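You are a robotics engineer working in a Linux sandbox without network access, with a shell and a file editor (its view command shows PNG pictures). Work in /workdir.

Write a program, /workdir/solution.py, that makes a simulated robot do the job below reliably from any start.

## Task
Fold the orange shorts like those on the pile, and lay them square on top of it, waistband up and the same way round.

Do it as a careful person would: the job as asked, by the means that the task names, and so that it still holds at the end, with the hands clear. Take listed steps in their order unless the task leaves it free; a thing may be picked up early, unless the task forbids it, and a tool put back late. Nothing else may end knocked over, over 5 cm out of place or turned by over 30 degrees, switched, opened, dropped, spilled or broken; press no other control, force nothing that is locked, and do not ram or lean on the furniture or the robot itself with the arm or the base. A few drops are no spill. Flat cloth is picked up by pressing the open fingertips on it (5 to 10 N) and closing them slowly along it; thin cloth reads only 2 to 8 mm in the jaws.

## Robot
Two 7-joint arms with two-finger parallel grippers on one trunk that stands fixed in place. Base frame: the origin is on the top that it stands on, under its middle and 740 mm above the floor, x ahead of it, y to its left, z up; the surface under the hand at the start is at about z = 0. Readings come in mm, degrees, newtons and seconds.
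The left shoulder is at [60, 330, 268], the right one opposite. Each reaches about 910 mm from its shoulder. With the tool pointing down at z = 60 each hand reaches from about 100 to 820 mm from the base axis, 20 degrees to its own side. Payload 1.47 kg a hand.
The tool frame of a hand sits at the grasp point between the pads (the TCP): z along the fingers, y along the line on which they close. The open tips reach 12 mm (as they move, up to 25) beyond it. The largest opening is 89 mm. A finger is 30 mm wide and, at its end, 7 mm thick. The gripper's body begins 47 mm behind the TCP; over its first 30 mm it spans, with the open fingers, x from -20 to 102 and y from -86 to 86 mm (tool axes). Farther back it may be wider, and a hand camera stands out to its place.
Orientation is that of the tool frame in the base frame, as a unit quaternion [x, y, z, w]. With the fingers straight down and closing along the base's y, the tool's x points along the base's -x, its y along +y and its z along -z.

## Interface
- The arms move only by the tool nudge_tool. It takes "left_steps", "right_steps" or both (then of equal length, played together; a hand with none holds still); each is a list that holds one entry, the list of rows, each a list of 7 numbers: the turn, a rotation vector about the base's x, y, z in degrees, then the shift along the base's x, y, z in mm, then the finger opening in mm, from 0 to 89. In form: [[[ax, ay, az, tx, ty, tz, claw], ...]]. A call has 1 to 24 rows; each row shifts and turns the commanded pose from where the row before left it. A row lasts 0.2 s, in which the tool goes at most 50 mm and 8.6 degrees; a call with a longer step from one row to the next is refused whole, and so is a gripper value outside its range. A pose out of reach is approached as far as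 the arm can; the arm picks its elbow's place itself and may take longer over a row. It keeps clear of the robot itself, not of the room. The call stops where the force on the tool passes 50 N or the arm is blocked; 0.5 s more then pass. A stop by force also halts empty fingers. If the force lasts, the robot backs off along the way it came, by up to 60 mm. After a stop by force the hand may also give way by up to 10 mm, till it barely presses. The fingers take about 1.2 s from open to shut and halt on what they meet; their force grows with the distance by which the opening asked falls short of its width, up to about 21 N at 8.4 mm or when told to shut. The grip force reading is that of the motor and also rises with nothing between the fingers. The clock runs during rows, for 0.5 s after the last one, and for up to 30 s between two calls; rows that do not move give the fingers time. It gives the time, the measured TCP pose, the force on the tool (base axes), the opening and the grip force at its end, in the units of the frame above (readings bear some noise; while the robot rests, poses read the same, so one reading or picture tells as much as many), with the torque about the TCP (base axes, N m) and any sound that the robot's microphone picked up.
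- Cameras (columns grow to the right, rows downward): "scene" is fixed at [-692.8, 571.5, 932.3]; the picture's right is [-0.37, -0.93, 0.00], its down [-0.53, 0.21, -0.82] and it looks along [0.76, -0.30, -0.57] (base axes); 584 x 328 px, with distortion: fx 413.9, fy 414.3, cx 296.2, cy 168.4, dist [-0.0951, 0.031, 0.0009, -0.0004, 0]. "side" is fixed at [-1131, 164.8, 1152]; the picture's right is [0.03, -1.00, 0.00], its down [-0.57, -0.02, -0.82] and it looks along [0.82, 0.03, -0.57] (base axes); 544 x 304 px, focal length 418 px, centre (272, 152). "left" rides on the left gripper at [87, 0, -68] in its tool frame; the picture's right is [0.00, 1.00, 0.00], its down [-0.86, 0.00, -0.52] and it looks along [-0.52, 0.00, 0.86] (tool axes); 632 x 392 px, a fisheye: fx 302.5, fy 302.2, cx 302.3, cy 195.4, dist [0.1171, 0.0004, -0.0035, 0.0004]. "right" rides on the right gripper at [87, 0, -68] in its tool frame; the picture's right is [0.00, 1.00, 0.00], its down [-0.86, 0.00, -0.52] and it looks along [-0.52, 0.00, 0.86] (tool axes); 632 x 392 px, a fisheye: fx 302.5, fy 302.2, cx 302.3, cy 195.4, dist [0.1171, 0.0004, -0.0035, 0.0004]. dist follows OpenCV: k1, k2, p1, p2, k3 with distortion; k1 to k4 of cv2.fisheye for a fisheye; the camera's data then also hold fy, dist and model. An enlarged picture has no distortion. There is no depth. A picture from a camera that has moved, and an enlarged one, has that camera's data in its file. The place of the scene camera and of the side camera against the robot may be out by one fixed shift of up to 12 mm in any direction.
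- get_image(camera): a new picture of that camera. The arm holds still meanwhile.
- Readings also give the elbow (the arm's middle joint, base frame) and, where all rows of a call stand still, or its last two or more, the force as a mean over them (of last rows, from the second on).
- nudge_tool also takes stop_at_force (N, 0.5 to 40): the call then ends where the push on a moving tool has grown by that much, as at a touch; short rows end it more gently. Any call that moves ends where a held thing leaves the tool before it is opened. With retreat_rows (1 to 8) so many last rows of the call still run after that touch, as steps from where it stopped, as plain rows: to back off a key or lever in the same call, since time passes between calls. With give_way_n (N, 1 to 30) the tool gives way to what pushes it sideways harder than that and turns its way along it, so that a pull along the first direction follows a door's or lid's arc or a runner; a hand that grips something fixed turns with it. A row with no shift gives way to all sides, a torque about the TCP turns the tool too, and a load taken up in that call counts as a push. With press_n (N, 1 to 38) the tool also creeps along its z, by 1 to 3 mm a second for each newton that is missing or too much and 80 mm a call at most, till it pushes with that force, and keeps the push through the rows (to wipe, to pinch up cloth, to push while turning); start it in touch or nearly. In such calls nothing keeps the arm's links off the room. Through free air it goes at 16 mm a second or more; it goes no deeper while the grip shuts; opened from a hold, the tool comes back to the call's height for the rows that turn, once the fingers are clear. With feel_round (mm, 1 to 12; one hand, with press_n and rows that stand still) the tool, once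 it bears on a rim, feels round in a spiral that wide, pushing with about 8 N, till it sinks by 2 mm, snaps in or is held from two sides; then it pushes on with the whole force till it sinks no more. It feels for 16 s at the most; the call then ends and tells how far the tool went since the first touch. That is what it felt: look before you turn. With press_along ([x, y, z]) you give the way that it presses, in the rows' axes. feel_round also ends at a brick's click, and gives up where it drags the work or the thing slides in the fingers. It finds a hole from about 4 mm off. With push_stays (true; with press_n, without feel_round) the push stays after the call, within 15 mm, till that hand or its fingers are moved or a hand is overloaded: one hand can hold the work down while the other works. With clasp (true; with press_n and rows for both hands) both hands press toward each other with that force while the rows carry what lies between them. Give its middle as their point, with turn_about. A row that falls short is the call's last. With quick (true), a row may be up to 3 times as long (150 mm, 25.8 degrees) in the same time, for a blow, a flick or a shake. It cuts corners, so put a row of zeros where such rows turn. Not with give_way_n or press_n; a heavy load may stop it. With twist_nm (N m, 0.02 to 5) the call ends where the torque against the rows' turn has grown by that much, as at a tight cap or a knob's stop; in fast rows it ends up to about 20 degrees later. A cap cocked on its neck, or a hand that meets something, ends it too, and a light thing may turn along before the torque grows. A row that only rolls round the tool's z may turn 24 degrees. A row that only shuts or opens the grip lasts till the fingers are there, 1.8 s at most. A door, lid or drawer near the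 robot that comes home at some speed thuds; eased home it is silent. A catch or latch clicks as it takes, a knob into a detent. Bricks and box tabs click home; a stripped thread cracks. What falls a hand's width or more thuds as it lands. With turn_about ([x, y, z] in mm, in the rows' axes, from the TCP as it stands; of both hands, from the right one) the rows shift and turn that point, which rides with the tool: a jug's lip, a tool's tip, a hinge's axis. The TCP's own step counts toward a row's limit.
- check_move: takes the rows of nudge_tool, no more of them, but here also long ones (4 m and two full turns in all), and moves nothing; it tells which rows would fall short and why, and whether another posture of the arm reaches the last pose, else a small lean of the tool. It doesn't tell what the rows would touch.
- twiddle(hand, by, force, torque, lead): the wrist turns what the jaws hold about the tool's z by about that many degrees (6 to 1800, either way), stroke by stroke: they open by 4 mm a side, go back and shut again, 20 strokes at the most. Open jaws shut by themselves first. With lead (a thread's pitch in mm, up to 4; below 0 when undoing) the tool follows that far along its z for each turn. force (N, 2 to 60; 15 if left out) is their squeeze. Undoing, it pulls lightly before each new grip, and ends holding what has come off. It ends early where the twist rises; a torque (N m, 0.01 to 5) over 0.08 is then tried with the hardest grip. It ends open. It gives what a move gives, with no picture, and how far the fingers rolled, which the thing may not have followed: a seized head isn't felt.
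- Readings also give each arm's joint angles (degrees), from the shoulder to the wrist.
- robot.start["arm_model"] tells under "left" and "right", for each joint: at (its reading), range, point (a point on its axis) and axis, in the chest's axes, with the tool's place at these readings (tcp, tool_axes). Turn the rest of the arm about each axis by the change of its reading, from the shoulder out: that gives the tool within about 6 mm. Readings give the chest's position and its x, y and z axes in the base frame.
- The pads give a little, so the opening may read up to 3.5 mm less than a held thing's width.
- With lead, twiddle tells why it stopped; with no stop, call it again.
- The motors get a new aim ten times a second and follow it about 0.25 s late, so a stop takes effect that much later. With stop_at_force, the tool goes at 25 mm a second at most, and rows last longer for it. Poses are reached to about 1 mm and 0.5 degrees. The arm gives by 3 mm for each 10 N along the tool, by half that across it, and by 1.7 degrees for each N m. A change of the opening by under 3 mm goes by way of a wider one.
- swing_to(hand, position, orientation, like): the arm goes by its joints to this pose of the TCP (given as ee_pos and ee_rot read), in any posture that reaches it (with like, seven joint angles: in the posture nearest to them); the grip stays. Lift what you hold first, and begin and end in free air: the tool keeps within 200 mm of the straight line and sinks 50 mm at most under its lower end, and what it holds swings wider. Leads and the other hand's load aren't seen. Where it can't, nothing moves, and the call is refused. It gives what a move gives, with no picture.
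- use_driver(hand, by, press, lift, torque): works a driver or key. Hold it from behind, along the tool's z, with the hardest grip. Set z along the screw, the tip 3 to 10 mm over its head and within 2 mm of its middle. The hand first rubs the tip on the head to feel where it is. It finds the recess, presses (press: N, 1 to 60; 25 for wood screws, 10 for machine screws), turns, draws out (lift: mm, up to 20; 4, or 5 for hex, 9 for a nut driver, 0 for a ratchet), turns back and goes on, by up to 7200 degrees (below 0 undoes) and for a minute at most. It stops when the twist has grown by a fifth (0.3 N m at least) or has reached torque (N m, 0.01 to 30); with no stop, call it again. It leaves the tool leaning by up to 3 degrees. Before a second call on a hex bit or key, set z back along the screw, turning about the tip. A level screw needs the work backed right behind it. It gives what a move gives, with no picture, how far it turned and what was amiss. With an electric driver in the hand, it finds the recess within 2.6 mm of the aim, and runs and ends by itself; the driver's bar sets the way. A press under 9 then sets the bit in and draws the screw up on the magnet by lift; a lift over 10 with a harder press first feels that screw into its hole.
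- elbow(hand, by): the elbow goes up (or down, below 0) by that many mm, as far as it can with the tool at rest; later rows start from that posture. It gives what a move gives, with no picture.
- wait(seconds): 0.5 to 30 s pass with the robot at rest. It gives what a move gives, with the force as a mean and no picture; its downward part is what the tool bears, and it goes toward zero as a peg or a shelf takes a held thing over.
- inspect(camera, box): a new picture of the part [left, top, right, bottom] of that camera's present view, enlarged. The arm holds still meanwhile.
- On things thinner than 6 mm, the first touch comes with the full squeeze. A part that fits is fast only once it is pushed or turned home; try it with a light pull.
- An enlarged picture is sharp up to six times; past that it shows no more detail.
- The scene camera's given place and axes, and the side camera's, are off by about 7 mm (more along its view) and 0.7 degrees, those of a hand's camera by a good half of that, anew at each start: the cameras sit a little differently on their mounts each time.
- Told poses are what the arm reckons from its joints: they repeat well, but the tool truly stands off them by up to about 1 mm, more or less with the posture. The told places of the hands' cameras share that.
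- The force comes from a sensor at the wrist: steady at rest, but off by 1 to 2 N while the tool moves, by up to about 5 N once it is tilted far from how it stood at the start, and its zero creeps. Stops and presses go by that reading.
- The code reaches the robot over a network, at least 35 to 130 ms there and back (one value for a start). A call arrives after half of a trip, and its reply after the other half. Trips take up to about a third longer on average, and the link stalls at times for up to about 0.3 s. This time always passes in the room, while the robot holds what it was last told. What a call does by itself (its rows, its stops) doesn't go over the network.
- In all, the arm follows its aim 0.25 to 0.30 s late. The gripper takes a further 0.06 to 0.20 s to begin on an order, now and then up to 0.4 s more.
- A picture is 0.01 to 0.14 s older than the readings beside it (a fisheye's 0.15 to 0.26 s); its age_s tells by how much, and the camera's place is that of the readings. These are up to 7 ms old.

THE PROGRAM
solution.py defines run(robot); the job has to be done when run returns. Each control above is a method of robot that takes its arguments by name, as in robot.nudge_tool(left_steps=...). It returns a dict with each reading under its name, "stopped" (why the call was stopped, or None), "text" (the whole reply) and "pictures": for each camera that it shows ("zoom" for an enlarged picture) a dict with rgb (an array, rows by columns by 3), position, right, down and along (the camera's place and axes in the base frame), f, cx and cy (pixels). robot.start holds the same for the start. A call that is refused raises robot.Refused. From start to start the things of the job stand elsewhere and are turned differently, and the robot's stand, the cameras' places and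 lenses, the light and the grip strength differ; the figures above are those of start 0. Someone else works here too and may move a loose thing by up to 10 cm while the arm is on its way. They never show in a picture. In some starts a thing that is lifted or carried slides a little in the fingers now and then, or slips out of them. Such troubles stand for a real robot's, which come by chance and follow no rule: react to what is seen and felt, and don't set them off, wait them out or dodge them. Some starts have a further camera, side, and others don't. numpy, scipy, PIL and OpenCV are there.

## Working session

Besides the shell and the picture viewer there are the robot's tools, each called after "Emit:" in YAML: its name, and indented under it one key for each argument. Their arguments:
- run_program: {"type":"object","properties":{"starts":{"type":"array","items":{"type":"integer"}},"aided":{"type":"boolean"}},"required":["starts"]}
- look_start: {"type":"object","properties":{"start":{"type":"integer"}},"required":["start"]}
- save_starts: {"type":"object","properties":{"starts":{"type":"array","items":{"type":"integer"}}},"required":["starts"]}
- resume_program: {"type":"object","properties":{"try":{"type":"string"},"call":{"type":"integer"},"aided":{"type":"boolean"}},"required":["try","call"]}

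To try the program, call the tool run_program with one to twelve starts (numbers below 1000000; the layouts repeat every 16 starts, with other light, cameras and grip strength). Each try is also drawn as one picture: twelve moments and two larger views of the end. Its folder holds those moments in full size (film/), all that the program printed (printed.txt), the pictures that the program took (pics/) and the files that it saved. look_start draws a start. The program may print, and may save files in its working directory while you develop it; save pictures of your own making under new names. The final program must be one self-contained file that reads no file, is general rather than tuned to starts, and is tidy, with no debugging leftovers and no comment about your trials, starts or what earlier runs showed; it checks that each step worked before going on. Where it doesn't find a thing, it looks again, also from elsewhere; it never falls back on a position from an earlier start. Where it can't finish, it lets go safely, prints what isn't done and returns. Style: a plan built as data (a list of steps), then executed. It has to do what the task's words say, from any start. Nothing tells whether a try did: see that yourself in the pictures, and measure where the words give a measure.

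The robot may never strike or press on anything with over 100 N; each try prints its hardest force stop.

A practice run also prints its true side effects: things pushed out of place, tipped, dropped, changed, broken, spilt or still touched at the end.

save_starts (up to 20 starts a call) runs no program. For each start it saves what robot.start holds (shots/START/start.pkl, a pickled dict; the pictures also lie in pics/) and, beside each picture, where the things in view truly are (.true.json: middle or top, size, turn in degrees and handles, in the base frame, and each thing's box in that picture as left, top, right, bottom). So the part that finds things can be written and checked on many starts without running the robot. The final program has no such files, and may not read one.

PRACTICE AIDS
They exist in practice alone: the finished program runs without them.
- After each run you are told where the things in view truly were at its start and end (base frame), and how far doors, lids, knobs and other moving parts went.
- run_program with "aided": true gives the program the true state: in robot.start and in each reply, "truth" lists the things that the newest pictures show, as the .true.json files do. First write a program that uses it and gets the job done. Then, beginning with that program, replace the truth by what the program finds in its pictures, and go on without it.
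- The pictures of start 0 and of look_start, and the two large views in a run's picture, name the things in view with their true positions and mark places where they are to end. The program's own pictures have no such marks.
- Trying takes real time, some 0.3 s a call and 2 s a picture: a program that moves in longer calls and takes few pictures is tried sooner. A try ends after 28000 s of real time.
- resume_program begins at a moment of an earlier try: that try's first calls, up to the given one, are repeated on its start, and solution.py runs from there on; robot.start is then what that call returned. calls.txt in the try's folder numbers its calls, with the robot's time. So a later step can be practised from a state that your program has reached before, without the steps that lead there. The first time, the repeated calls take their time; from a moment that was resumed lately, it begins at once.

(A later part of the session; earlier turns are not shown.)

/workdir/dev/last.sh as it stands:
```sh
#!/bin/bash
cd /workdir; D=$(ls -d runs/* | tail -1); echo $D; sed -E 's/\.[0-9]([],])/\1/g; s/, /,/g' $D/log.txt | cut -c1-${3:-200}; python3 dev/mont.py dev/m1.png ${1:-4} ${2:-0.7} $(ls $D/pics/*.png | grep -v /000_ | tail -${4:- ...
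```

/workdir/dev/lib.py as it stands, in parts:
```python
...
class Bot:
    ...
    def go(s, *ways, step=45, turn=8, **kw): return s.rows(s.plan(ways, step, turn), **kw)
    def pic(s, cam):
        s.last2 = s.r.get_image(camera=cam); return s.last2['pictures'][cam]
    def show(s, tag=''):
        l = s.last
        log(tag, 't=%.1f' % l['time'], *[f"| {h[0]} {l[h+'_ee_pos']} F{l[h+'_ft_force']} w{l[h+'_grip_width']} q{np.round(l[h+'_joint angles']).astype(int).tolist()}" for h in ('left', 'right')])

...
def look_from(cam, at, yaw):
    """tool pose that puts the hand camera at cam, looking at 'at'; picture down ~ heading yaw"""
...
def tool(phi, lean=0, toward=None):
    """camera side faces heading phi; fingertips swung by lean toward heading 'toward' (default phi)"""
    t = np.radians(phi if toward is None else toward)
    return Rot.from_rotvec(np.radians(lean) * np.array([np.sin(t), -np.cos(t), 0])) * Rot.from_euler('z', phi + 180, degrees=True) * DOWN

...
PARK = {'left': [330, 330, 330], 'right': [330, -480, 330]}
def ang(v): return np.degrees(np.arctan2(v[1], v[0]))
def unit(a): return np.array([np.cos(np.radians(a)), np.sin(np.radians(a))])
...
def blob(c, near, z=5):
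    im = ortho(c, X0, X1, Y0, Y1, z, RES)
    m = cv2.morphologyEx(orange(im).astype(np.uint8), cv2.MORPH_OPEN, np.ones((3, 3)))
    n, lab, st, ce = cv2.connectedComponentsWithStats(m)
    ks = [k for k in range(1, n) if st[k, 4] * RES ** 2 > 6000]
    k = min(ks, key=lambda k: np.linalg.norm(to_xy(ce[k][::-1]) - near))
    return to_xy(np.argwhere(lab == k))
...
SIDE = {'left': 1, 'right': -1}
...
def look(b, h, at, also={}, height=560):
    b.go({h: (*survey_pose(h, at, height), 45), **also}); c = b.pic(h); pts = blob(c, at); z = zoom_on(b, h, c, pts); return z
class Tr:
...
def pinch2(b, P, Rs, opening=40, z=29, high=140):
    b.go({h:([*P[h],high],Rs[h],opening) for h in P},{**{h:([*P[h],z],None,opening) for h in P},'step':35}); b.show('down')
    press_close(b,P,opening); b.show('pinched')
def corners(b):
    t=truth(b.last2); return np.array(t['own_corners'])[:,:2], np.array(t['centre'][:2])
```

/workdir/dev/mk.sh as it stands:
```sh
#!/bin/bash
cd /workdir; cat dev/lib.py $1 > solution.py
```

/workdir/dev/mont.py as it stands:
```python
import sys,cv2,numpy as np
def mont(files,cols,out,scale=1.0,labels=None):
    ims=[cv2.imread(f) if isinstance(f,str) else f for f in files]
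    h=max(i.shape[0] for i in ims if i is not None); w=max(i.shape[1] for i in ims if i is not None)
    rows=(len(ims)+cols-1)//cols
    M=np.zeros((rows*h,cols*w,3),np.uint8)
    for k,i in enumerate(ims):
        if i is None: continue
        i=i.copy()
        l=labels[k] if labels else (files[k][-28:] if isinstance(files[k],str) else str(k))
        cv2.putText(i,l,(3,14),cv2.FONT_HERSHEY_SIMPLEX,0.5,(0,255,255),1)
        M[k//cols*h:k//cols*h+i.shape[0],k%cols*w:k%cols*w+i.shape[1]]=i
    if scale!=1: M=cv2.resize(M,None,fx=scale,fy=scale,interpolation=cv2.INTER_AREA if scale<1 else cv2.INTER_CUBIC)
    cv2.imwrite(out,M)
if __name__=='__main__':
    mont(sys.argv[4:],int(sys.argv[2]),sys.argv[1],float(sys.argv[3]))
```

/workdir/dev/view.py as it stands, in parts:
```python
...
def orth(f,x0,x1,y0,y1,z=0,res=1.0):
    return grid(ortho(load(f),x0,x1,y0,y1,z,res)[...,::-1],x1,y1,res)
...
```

View /workdir/dev/m1.png

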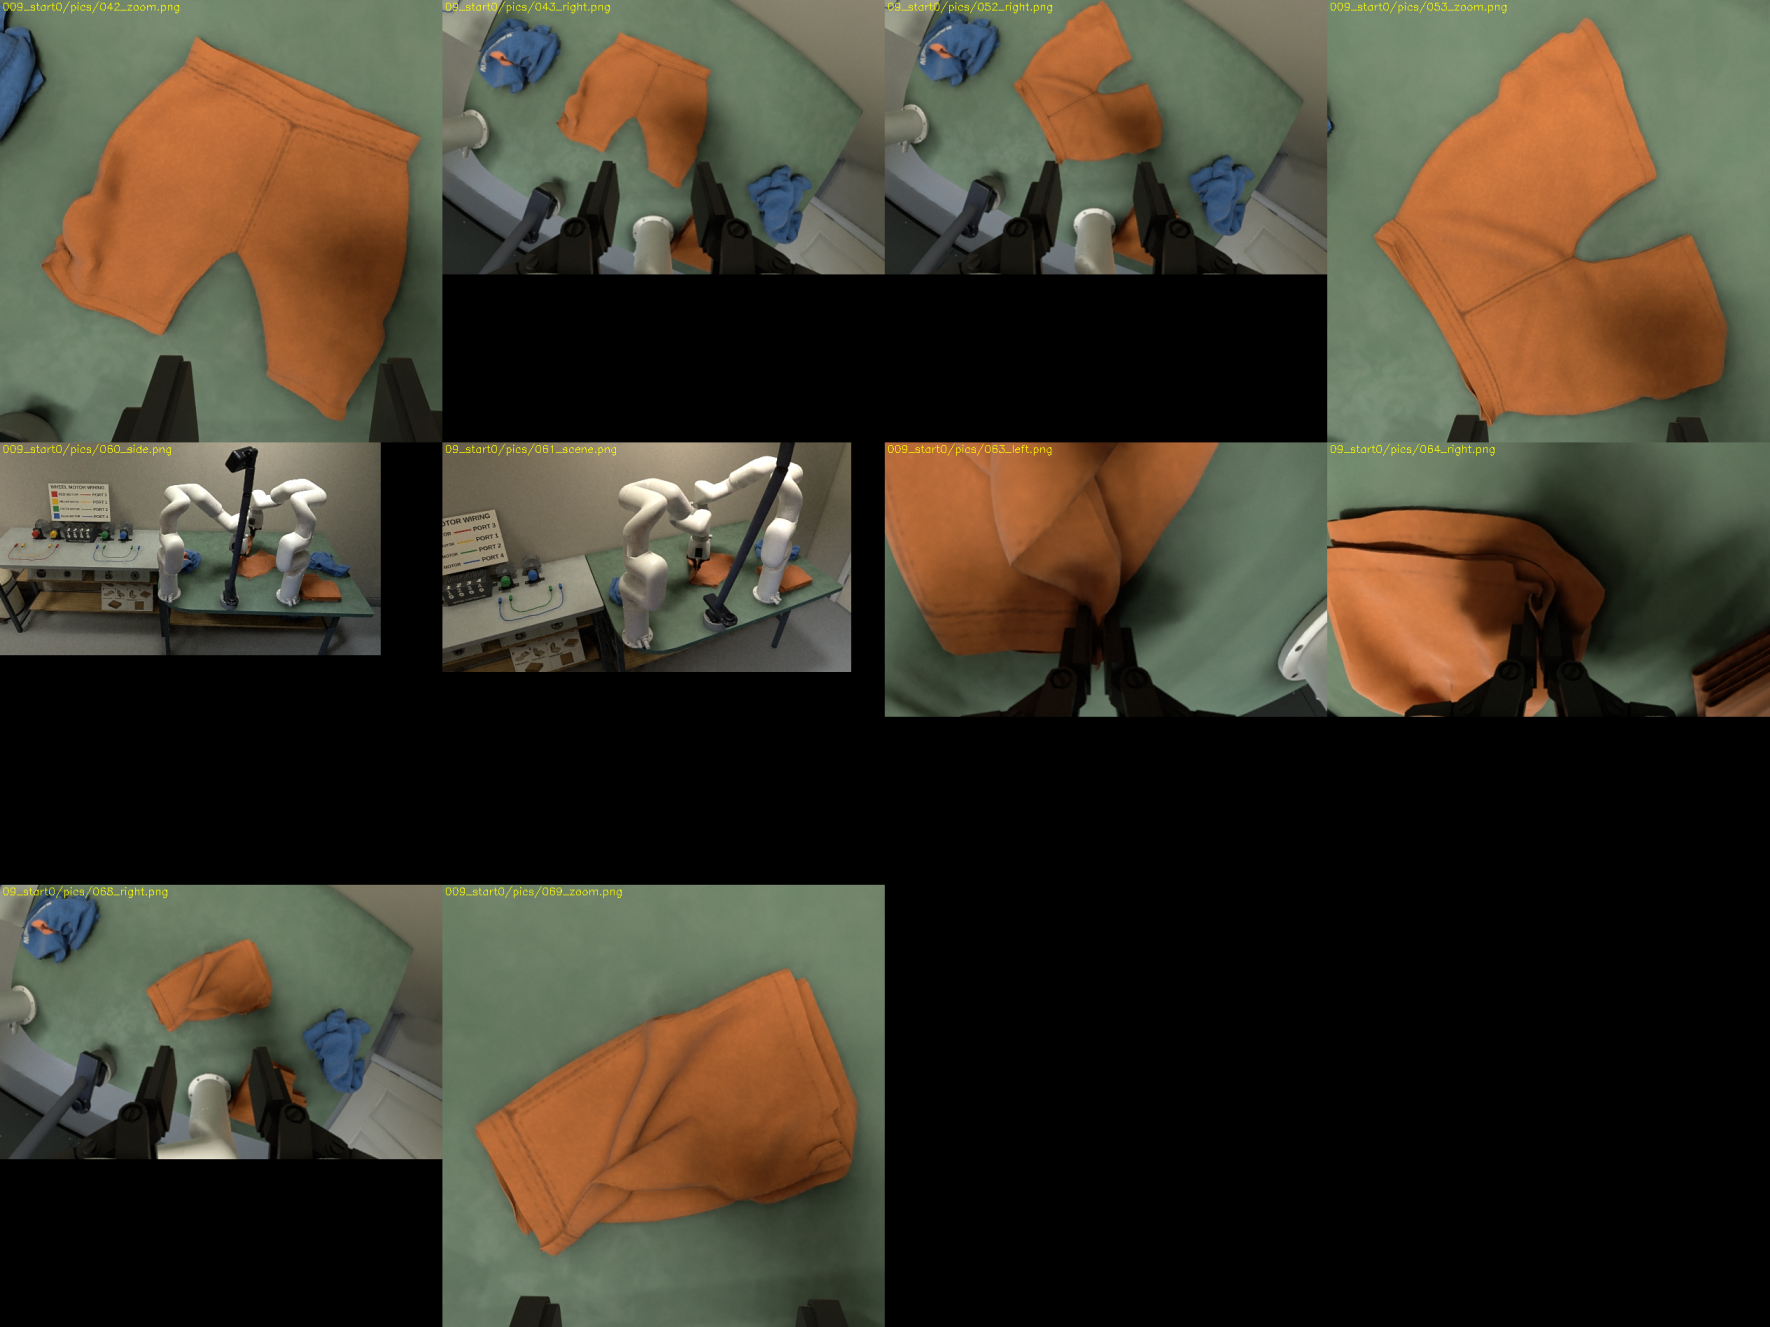

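```bash
cd /workdir; python3 -c "
from dev.view import *
P='runs/009_start0/pics/'
def enh(i):
    g=i[...,2].astype(np.float32); l=g/ (cv2.GaussianBlur(g,(0,0),25)+1); return cv2.cvtColor(np.clip(128+(l-1)*500,0,255).astype(np.uint8),cv2.COLOR_GRAY2BGR)
a=orth(P+'053_zoom.png',150,680,-430,100,3,0.8);b=orth(P+'069_zoom.png',150,680,-430,100,8,0.8)
mont([a,enh(a),b],3,'dev/m1.png',0.95)
"
```

```text
(no output)
```

View /workdir/dev/m1.png

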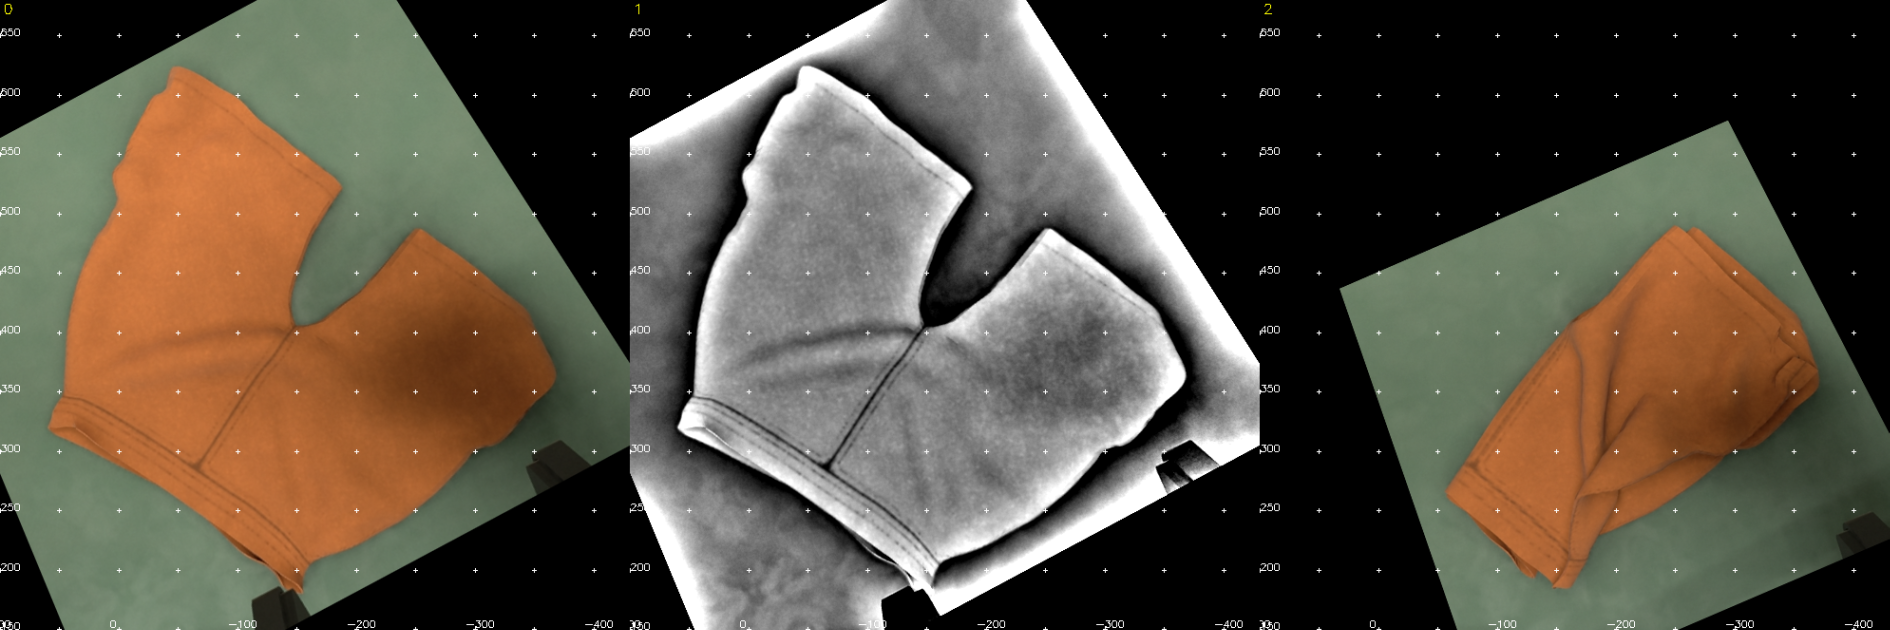

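```bash
cd /workdir; cat >> dev/lib.py <<'E'
def outline(c, near, z=4):
    pts = blob(c, near, z); return pts
def edge_at(pts, o, u, v, s, sign):
    d = pts - o; m = np.abs(d @ u - s) < 8
    return o + u * s + v * sign * np.max(sign * (d[m] @ v))
E
cat > dev/e2.py <<'E'
def run(robot):
    b = Bot(robot); T=Tr(b); b.pic('right')
    C,mid=corners(b); W=C[2:]; W=W[np.argsort(-W[:,1])]; v=W[0]-W[1]; D=np.linalg.norm(v); v/=D
    u=np.array([v[1],-v[0]]); u*=np.sign(u@(mid-W.mean(0)))
    b.go({'left':look_from([300,170,170],[280,50,10],-90)}); b.r.inspect(camera='left',box=[190,80,420,300])
    P={'left':W[0]-v*18+u*3,'right':W[1]+v*18+u*3}
    pinch2(b,P,{h:tool(ang(v)) for h in SIDE}); T('pinch')
    th=-35; c=np.array([265,-50]); u=unit(th); v=unit(th+90); hw=(D-36)/2
    def lay(s,z,lean,g=None,hw=hw): return {h:([*(c+u*s+v*hw*SIDE[h]),z],tool(th+90,lean,th),g) for h in SIDE}
    b.go({h:([P[h][0]-60,P[h][1],360],None) for h in SIDE},lay(180,420,10),step=40); b.show()
    rows=[[0,0,0,*(u*d),z,0] for d,z in ((50,30),(-100,-60),(100,60),(-100,-60),(100,60),(-100,-60),(50,30),(0,0),(0,0))]
    b.rows({h:rows for h in SIDE},quick=True); b.show('shaken')
    b.go(lay(330,380,20),lay(340,315,20),lay(170,150,20),lay(50,50,15),lay(0,30,15),step=35); b.show()
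    b.go(lay(0,30,15,40),lay(-20,70,15,40),lay(0,200,10,40))
    z=look(b,'right',[400,-150],{'left':(PARK['left'],tool(90))}); T('flat'); pts=blob(z,[400,-150])
    C,mid=corners(b); W=C[2:]; W=W[np.argsort(-W@v)]; o=W.mean(0)
    v=(W[0]-W[1]); v/=np.linalg.norm(v); u=np.array([v[1],-v[0]])
    P={h:edge_at(pts,o,u,v,s,1)-v*3 for h,s in (('left',65),('right',265))}; Q={h:edge_at(pts,o,u,v,s,-1)+v*8 for h,s in (('left',65),('right',265))}
    pinch2(b,P,{'left':tool(ang(u)),'right':tool(ang(u))}); T('pinch')
    ways=[]
    for a in (30,60,90,120,150,180):
        f=(1-np.cos(np.radians(a)))/2
        ways.append({h:([*(P[h]+(Q[h]-P[h])*f),36+np.sin(np.radians(a))*np.linalg.norm(Q[h]-P[h])*.42],) for h in SIDE})
    b.go(*ways,step=35); b.show(); b.pic('left'); b.pic('right')
    b.go({h:(None,None,40) for h in SIDE},{h:([*(Q[h]-v*10),80],) for h in SIDE},{h:([*(Q[h]+[40,0]),200],) for h in SIDE})
    z=look(b,'right',[360,-200],{'left':(PARK['left'],tool(90))}); T('folded'); pts=blob(z,[360,-200],8)
    a=edge_at(pts,o,u,v,18,1); e=edge_at(pts,o,u,v,18,-1); m=(a+e)/2-u*18
    pinch2(b,{'right':m+u*6},{'right':tool(ang(v))},z=34); T('pinch')
    b.go({'right':([*(m+u*120),380],tool(ang(v)))},{'right':([330,-380,450],tool(0))},step=35); b.show(); b.pic('side'); b.pic('scene'); T('hang')
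    look(b,'left',[400,0],height=450)
E
dev/mk.sh dev/e2.py
```

```text
(no output)
```

Emit:
resume_program:
  try: "runs/008_start0"
  call: 31
  aided: true

```text
start 0: the program ran to its end; ended at 144 s after 29 calls; force stops 0; side effects: crew shorts is still touched; picture: runs/010_start0/film.png
truly, at the start (base frame, mm): orange shorts middle [103.0, 160.0, 27.0], its own corners (two of the hem, then the upper outer ends) [[103.0, 207.0, 2.0], [101.0, 107.0, 1.0], [94.0, 103.0, 32.0], [47.0, 115.0, 2.0]], the middle of its top edge [113.0, 78.0, 28.0], 27% lying open; blue plug middle [499.0, 581.0, 7.0], turned -90.0 degrees; blue t-shirt middle [340.0, 260.0, 29.0], its own corners (two of the hem, then the upper outer ends) [[442.0, 212.0, 2.0], [343.0, 324.0, 1.0], [343.0, 303.0, 20.0], [376.0, 181.0, 1.0]], the middle of its top edge [272.0, 283.0, 5.0], 21% lying open
truly, at the end (base frame, mm): orange shorts middle [311.0, -380.0, 257.0], its own corners (two of the hem, then the upper outer ends) [[261.0, -387.0, 100.0], [251.0, -318.0, 93.0], [305.0, -375.0, 422.0], [272.0, -358.0, 425.0]], the middle of its top edge [376.0, -353.0, 409.0], 13% lying open; blue t-shirt middle [340.0, 260.0, 29.0], its own corners (two of the hem, then the upper outer ends) [[442.0, 212.0, 2.0], [343.0, 324.0, 1.0], [343.0, 303.0, 20.0], [376.0, 181.0, 1.0]], the middle of its top edge [272.0, 283.0, 5.0], 21% lying open
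```

```bash
cd /workdir; dev/last.sh
```

```text
runs/010_start0
down t=78.1 | l [517,8,28] F[0,-0,1] w39.9 q[28,33,8,107,-7,41,137] | r [545,-207,29] F[-0,0,0] w40.5 q[30,25,-16,122,12,35,-92]
pinched t=85.3 | l [518,7,30] F[-0,1,7] w4.5 q[28,33,8,107,-6,41,137] | r [546,-207,28] F[-1,-0,7] w3.3 q[30,25,-16,121,12,35,-92]
### pinch sim 85.3 real 89 [[230,65,19],[236,-313,9],[551,-225,10],[519,26,15]] [538,-96,2] 0.85
 t=89.0 | l [472,-64,417] F[-0,-0,-0] w2.1 q[32,14,16,72,-6,85,102] | r [348,-242,416] F[0,0,-0] w2.4 q[28,-36,-3,119,-10,92,-30]
shaken t=96.6 | l [473,-64,416] F[0,0,-0] w2.1 q[26,14,23,72,-8,85,103] | r [348,-242,416] F[-0,0,-0] w2.4 q[28,-36,-2,119,-10,92,-30]
 t=101.8 | l [327,38,31] F[1,0,4] w2.1 q[44,6,0,155,-29,4,127] | r [202,-138,30] F[1,-0,3] w2.7 q[40,-18,25,174,-18,26,25]
### flat sim 105.8 real 219 [[636,-45,12],[414,-389,13],[187,-152,11],[335,62,15]] [261,-44,3] 0.94
down t=110.8 | l [399,39,29] F[-0,-0,0] w39.9 q[62,18,-20,134,11,30,-2] | r [596,-24,28] F[-0,0,0] w39.6 q[32,42,-3,90,2,48,63]
pinched t=114.2 | l [400,38,28] F[-0,-1,7] w2.7 q[61,18,-20,134,12,29,-3] | r [598,-23,27] F[-1,-0,7] w7.5 q[32,43,-3,90,2,48,63]
### pinch sim 114.2 real 252 [[636,-45,12],[414,-389,13],[187,-152,11],[335,62,15]] [261,-44,3] 0.94
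 t=118.5 | l [232,-198,32] F[1,-1,1] w2.7 q[80,32,-8,108,7,40,33] | r [367,-357,34] F[-2,2,7] w3.9 q[15,-6,-21,162,-5,23,33]
### folded sim 127.5 real 307 [[364,-417,18],[410,-384,8],[195,-135,6],[175,-167,12]] [246,-66,22] 0.56
down t=131.6 | l [330,329,330] F[-0,0,0] w39.6 q[38,-47,-24,134,-17,90,111] | r [219,-114,33] F[-0,0,0] w39.9 q[50,-13,4,170,3,23,-4]
pinched t=134.2 | l [330,329,330] F[-0,0,0] w39.6 q[38,-47,-24,134,-17,90,111] | r [220,-112,32] F[-2,0,10] w6.3 q[50,-12,5,170,3,22,-3]
### pinch sim 134.2 real 329 [[364,-417,18],[410,-384,8],[195,-135,6],[175,-167,12]] [246,-66,22] 0.56
 t=138.6 | l [330,329,330] F[-0,0,-0] w39.6 q[38,-47,-24,134,-17,90,111] | r [328,-383,446] F[-0,0,-1] w3.3 q[20,-36,-18,110,-11,105,4]
### hang sim 138.6 real 352 [[254,-394,100],[263,-319,91],[304,-376,422],[275,-355,425]] [372,-349,409] 0.13
```

View /workdir/dev/m1.png

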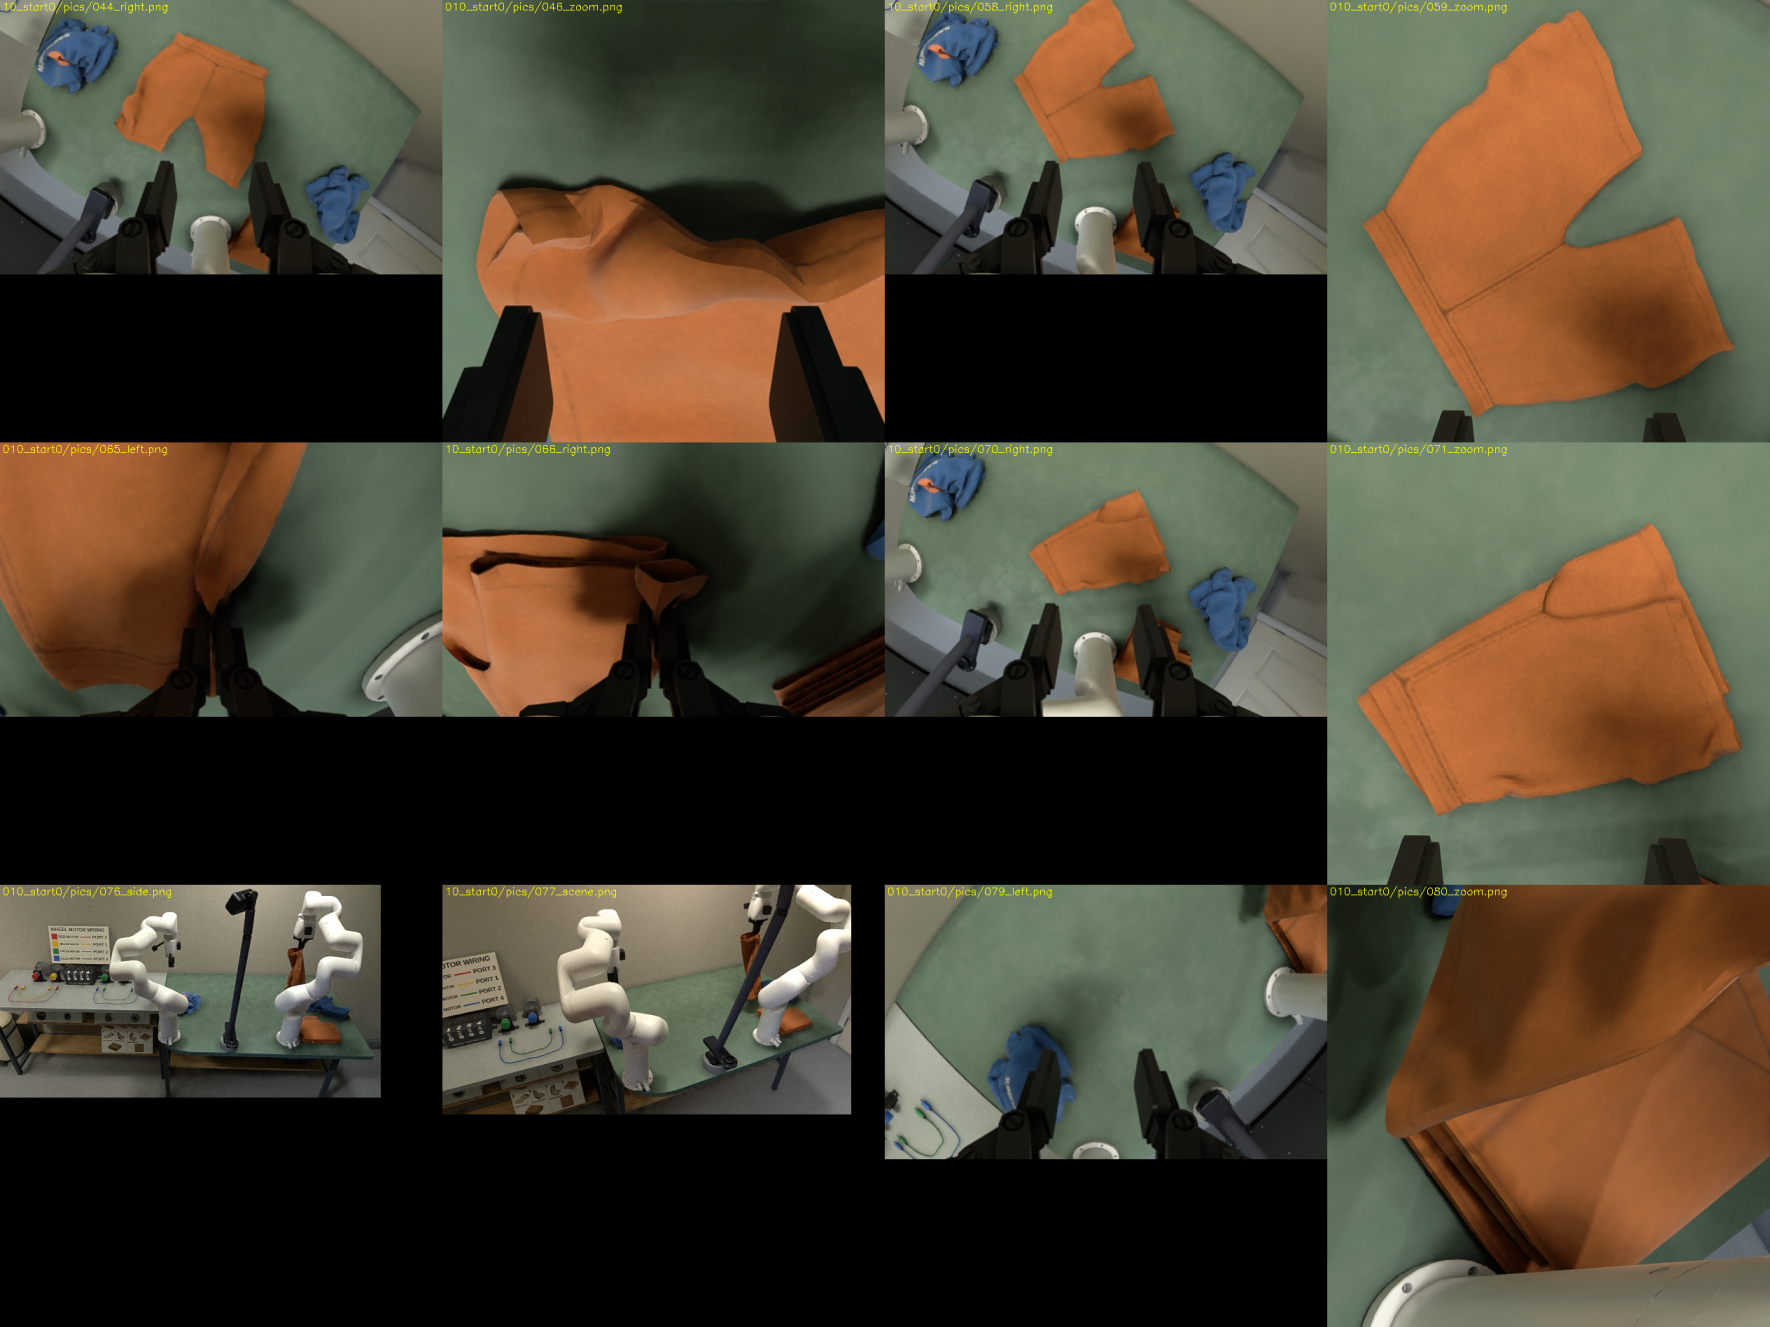

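```bash
cd /workdir; ls; ls dev runs; cat dev/lib.py
```

```text
dev
pics
runs
shots
solution.py
start0
dev:
e1.py
e2.py
k1.py
kin.py
last.sh
lib.py
m1.png
m2.png
mk.sh
mont.py
view.py

runs:
002_start1
003_start0
004_start1
005_start1
006_start0
006_start1
006_start4
007_start0
007_start1
007_start13
007_start4
007_start6
007_start9
008_start0
008_start1
008_start13
008_start4
008_start6
008_start9
009_start0
010_start0
import time
import numpy as np, cv2
from scipy.spatial.transform import Rotation as Rot

DOWN = Rot.from_quat([0, 1, 0, 0])
def ori(yaw=0, pitch=0, roll=0):
    """fingers down; pitch>0 swings fingertips forward (+x before yaw); roll>0 swings fingertips to +y"""
    return Rot.from_euler('z', yaw, degrees=True) * Rot.from_euler('x', roll, degrees=True) * Rot.from_euler('y', -pitch, degrees=True) * DOWN

def log(*a):
    with open('log.txt','a') as f: print(*a,file=f)
class Bot:
    def __init__(s, robot):
        s.r = robot; s.last = robot.start
        s.grip = {h: (89.0 if s.last[h + '_grip_width'] > 80 else (0.0 if s.last[h + '_grip_width']<12 else s.last[h + '_grip_width'])) for h in ('left', 'right')}
    def pos(s, h): return np.array(s.last[h + '_ee_pos'], float)
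    def rot(s, h): return Rot.from_quat(s.last[h + '_ee_rot'])
    def rows(s, rows, **kw):
        n = max(len(v) for v in rows.values())
        for i in range(0, n, 24):
            a = {h + '_steps': [[[float(x) for x in r] for r in v[i:i + 24]]] for h, v in rows.items()}
            s.last = s.r.nudge_tool(**a, **kw)
            for h, v in rows.items(): s.grip[h] = v[min(i + 23, n - 1)][6]
            if s.last['stopped']:
                log('STOP', s.last['stopped']); break
            if 'short' in s.last['text'] or 'row' in s.last['text']: log('NOTE', [l for l in s.last['text'].splitlines() if 'row' in l or 'short' in l])
        return s.last
    def plan(s, ways, step=45, turn=8):
        """ways: list of dict hand->(p,R,g)"""
        hands = sorted({h for w in ways for h in w if h in ('left','right')})
        cur = {h: [s.pos(h), s.rot(h), s.grip[h]] for h in hands}
        rows = {h: [] for h in hands}
        for w in ways:
            d = {}
            for h in hands:
                p, R, g = (tuple(w.get(h, ())) + (None,) * 3)[:3]
                p = cur[h][0] if p is None else np.array(p, float); R = cur[h][1] if R is None else R; g = cur[h][2] if g is None else g
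                d[h] = ((R * cur[h][1].inv()).as_rotvec(degrees=True), p - cur[h][0], g); cur[h] = [p, R, g]
            n = int(max(w.get('n',1), *[np.ceil(max(np.linalg.norm(a) / turn, np.linalg.norm(t) / w.get('step',step))) for a, t, g in d.values()]))
            for h, (a, t, g) in d.items(): rows[h] += [[*(a / n), *(t / n), g]] * n
        return rows
    def go(s, *ways, step=45, turn=8, **kw): return s.rows(s.plan(ways, step, turn), **kw)
    def pic(s, cam):
        s.last2 = s.r.get_image(camera=cam); return s.last2['pictures'][cam]
    def show(s, tag=''):
        l = s.last
        log(tag, 't=%.1f' % l['time'], *[f"| {h[0]} {l[h+'_ee_pos']} F{l[h+'_ft_force']} w{l[h+'_grip_width']} q{np.round(l[h+'_joint angles']).astype(int).tolist()}" for h in ('left', 'right')])

def project(c, P):
    P = np.asarray(P, float) - np.asarray(c['position'])
    x, y, z = P @ np.asarray(c['right']), P @ np.asarray(c['down']), P @ np.asarray(c['along'])
    k = c.get('dist')
    if c.get('model') == 'fisheye':
        r = np.hypot(x, y) + 1e-9; t = np.arctan2(r, z); t2 = t * t
        s = t * (1 + t2 * (k[0] + t2 * (k[1] + t2 * (k[2] + t2 * k[3])))) / r
        s = np.where(t < 1.4, s, 1e3)
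        u, v = x * s, y * s
    else:
        z = np.maximum(z, 1e-6); u, v = x / z, y / z
        if k is not None:
            r2 = np.minimum(u * u + v * v, 2.0); s = 1 + r2 * (k[0] + r2 * (k[1] + r2 * k[4]))
            u, v = u * s + 2 * k[2] * u * v + k[3] * (r2 + 2 * u * u), v * s + k[2] * (r2 + 2 * v * v) + 2 * k[3] * u * v
    return np.stack([c['cx'] + c['f'] * u, c['cy'] + c.get('fy', c['f']) * v], -1)

def rays(c, uv):
    uv = np.asarray(uv, float)
    x, y = (uv[..., 0] - c['cx']) / c['f'], (uv[..., 1] - c['cy']) / c.get('fy', c['f'])
    k = c.get('dist'); z = np.ones_like(x)
    if c.get('model') == 'fisheye':
        r = np.hypot(x, y) + 1e-9; t = r.copy()
        for _ in range(12):
            t2 = t * t; t = r / (1 + t2 * (k[0] + t2 * (k[1] + t2 * (k[2] + t2 * k[3]))))
        x, y, z = x / r * np.sin(t), y / r * np.sin(t), np.cos(t)
    elif k is not None:
        u, v = x.copy(), y.copy()
        for _ in range(10):
            r2 = u * u + v * v; s = 1 + r2 * (k[0] + r2 * (k[1] + r2 * k[4]))
            u, v = (x - 2 * k[2] * u * v - k[3] * (r2 + 2 * u * u)) / s, (y - k[2] * (r2 + 2 * v * v) - 2 * k[3] * u * v) / s
        x, y = u, v
    d = x[..., None] * np.asarray(c['right']) + y[..., None] * np.asarray(c['down']) + z[..., None] * np.asarray(c['along'])
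    return d / np.linalg.norm(d, axis=-1, keepdims=True)

def ortho(c, x0, x1, y0, y1, z=0, res=1.0):
    """picture up = +x, picture left = +y"""
    X, Y = np.meshgrid(np.arange(x1, x0, -res), np.arange(y1, y0, -res), indexing='ij')
    uv = project(c, np.stack([X, Y, np.full_like(X, z)], -1)).astype(np.float32)
    return cv2.remap(np.ascontiguousarray(c['rgb']), uv[..., 0], uv[..., 1], cv2.INTER_LINEAR)

def look_from(cam, at, yaw):
    """tool pose that puts the hand camera at cam, looking at 'at'; picture down ~ heading yaw"""
    cam = np.array(cam, float); a = np.array(at, float) - cam; a /= np.linalg.norm(a)
    h = np.array([np.cos(np.radians(yaw)), np.sin(np.radians(yaw)), 0])
    r = np.array([-h[1], h[0], 0]); r -= a * (r @ a); r /= np.linalg.norm(r); d = np.cross(a, r)
    M = np.array([[0, 1, 0], [-0.856, 0, -0.517], [-0.517, 0, 0.856]])
    R = Rot.from_matrix(np.stack([r, d, a], 1) @ M)
    return cam - R.apply([87, 0, -68]), R

def tool(phi, lean=0, toward=None):
    """camera side faces heading phi; fingertips swung by lean toward heading 'toward' (default phi)"""
    t = np.radians(phi if toward is None else toward)
    return Rot.from_rotvec(np.radians(lean) * np.array([np.sin(t), -np.cos(t), 0])) * Rot.from_euler('z', phi + 180, degrees=True) * DOWN

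class Kin:
    def __init__(s, start, h):
        m = start['arm_model'][h]; s.at = np.array(m['at']); s.rng = np.array(m['range'])
        c = np.array(start.get('chest position', [0, 0, 268]))
        s.pt = np.array(m['point']) + c; s.ax = np.array(m['axis']); s.ax /= np.linalg.norm(s.ax, axis=1)[:, None]
        s.tcp = np.array(m['tcp']) + c; s.R = Rot.from_matrix(np.array(m['tool_axes']).T)
    def fk(s, q):
        R = Rot.identity(); t = np.zeros(3); pts = []; axs = []
        for i in range(7):
            p = R.apply(s.pt[i]) + t; a = R.apply(s.ax[i]); pts.append(p); axs.append(a)
            r = Rot.from_rotvec(a * np.radians(q[i] - s.at[i]))
            R = r * R; t = r.apply(t - p) + p
        return R.apply(s.tcp) + t, R * s.R, np.array(pts), np.array(axs)

def swing(b, h, p, R, like=None):
    a = dict(hand=h, position=[float(x) for x in p], orientation=[float(x) for x in R.as_quat()])
    if like is not None: a['like'] = [float(x) for x in like]
    b.last = b.r.swing_to(**a)
    if b.last['stopped']: print('STOP', b.last['stopped'])
def truth(r, name='orange shorts'):
    for t in r.get('truth', []):
        if t['name'] == name: return t

BASE = {'left': np.array([60., 330.]), 'right': np.array([60., -330.])}
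OTHER = {'left': 'right', 'right': 'left'}
PARK = {'left': [330, 330, 330], 'right': [330, -480, 330]}
def ang(v): return np.degrees(np.arctan2(v[1], v[0]))
def unit(a): return np.array([np.cos(np.radians(a)), np.sin(np.radians(a))])
def wrap(a): return (a + 180) % 360 - 180
def heading(h, p): return ang(np.asarray(p)[:2] - BASE[h])
def orange(rgb):
    f = cv2.GaussianBlur(rgb.astype(np.float32), (0, 0), 1.0); r, g, b = f[..., 0], f[..., 1], f[..., 2]
    return (r - g > 0.16 * (r + g) + 3) & (r - b > 0.3 * (r + b))
X0, X1, Y0, Y1, RES = -120, 780, -780, 420, 1.5
def to_xy(rc): rc = np.asarray(rc, float); return np.stack([X1 - rc[..., 0] * RES, Y1 - rc[..., 1] * RES], -1)
def blob(c, near, z=5):
    im = ortho(c, X0, X1, Y0, Y1, z, RES)
    m = cv2.morphologyEx(orange(im).astype(np.uint8), cv2.MORPH_OPEN, np.ones((3, 3)))
    n, lab, st, ce = cv2.connectedComponentsWithStats(m)
    ks = [k for k in range(1, n) if st[k, 4] * RES ** 2 > 6000]
    k = min(ks, key=lambda k: np.linalg.norm(to_xy(ce[k][::-1]) - near))
    return to_xy(np.argwhere(lab == k))
def survey_pose(h, c, height=560):
    a = heading(h, c)
    return look_from([*c, height], [*(np.array(c) - unit(a) * height * 0.2), 0], a + 180)
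def zoom_on(b, h, c, pts, margin=12):
    uv = project(c, np.c_[pts, np.zeros(len(pts))]); lo = uv.min(0) - margin; hi = uv.max(0) + margin
    H, W = c['rgb'].shape[:2]
    return b.r.inspect(camera=h, box=[int(max(0, lo[0])), int(max(0, lo[1])), int(min(W, hi[0])), int(min(H, hi[1]))])['pictures']['zoom']
def jaw(h, p, close_dir, lean=0):
    a = heading(h, p)
    phi = a + (close_dir + 90 - a + 90) % 180 - 90
    return tool(phi, lean, a)
def press_close(b, hs, opening, n=6, force=7):
    rows = [[0] * 6 + [opening]] * 3 + [[0] * 6 + [opening * (1 - (i + 1) / n)] for i in range(n)] + [[0] * 7] * 2
    b.rows({h: rows for h in hs}, press_n=force)
def pinch(b, h, p, close_dir, opening=45, also={}):
    R = jaw(h, p, close_dir)
    b.go({h: ([*p, 150], R, opening), **also}, {h: ([*p, 30], R, opening), 'step': 35})
    b.show('down')
    press_close(b, [h], opening); b.show('pinched')

from scipy import ndimage
def hull_tip(views, top):
    st = 5.
    g = np.stack(np.meshgrid(np.arange(-170, 171, st) + top[0], np.arange(-170, 171, st) + top[1], np.arange(70, top[2] - 40, st), indexing='ij'), -1)
    P = g.reshape(-1, 3); idx = np.arange(len(P)); seen = np.zeros(len(P), int)
    for c in views:
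        m = cv2.dilate(orange(c['rgb']).astype(np.uint8), np.ones((5, 5))); H, W = m.shape
        uv = np.rint(project(c, P[idx])).astype(int)
        ins = (uv[:, 0] >= 0) & (uv[:, 0] < W) & (uv[:, 1] >= 0) & (uv[:, 1] < H)
        hit = np.zeros(len(idx), bool); hit[ins] = m[uv[ins, 1], uv[ins, 0]] > 0
        seen[idx[hit]] += 1; idx = idx[hit | ~ins]
    V = np.zeros(len(P), bool); V[idx] = True; V &= seen >= len(views); V = V.reshape(g.shape[:3])
    lab, n = ndimage.label(V, np.ones((3, 3, 3)))
    if not n: return None
    Q = g[lab == 1 + np.argmax(np.bincount(lab.ravel())[1:])]
    low = Q[np.argmin(Q[:, 2])]
    for _ in range(2):
        s = (Q[:, 2] < low[2] + 22) & (np.linalg.norm(Q[:, :2] - low[:2], axis=1) < 40); low = np.r_[Q[s, :2].mean(0), low[2]]
    return low
def tip_of(b, h): return b.pos(h) + b.rot(h).apply([0, 0, 20])

SIDE = {'left': 1, 'right': -1}
def inward(h, lean): return tool(90 * SIDE[h], lean, -90 * SIDE[h])
HANG = {'right': np.array([440., -150, 690]), 'left': np.array([440., -30, 690])}
def take_lowest(b, h):
    o = OTHER[h]; top = tip_of(b, o); views = []; s = SIDE[h]
    for dx, z in ((-110, 290), (100, 440)):
        b.go({h: ([top[0] + dx, top[1] + s * 290, z], inward(h, 70), 89)}); views.append(b.pic(h))
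    tip = hull_tip(views, top); log('tip', tip, 'top', top, truth(b.last2)['own_corners'] if truth(b.last2) else None); b.show()
    R = inward(h, 68); g = tip + [0, 0, 25]; u = R.apply([0, 0, 1])
    b.go({h: (g - u * 140, R, 89)}, {h: (g, R, 89), 'step': 35}); b.pic(h)
    b.go({h: (None, None, 0)}); b.show('closed')
    return np.linalg.norm(top - g)
def look(b, h, at, also={}, height=560):
    b.go({h: (*survey_pose(h, at, height), 45), **also}); c = b.pic(h); pts = blob(c, at); z = zoom_on(b, h, c, pts); return z
class Tr:
    def __init__(s, b): s.b = b; s.t0 = time.time(); b.last2 = b.last
    def __call__(s, tag):
        t = truth(s.b.last2) or {}; log('###', tag, 'sim %.1f real %.0f' % (s.b.last['time'], time.time() - s.t0), np.array(t.get('own_corners', [])).astype(int).tolist(), t.get('neck'), t.get('lies_open'))

def press_close(b, hs, opening, force=7):
    rows = [[0] * 6 + [opening]] * 2 + [[0] * 6 + [opening * f] for f in (.7, .4, 0)]
    b.rows({h: rows for h in hs}, press_n=force)
def pinch2(b, P, Rs, opening=40, z=29, high=140):
    b.go({h:([*P[h],high],Rs[h],opening) for h in P},{**{h:([*P[h],z],None,opening) for h in P},'step':35}); b.show('down')
    press_close(b,P,opening); b.show('pinched')
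def corners(b):
    t=truth(b.last2); return np.array(t['own_corners'])[:,:2], np.array(t['centre'][:2])
def outline(c, near, z=4):
    pts = blob(c, near, z); return pts
def edge_at(pts, o, u, v, s, sign):
    d = pts - o; m = np.abs(d @ u - s) < 8
    return o + u * s + v * sign * np.max(sign * (d[m] @ v))
```

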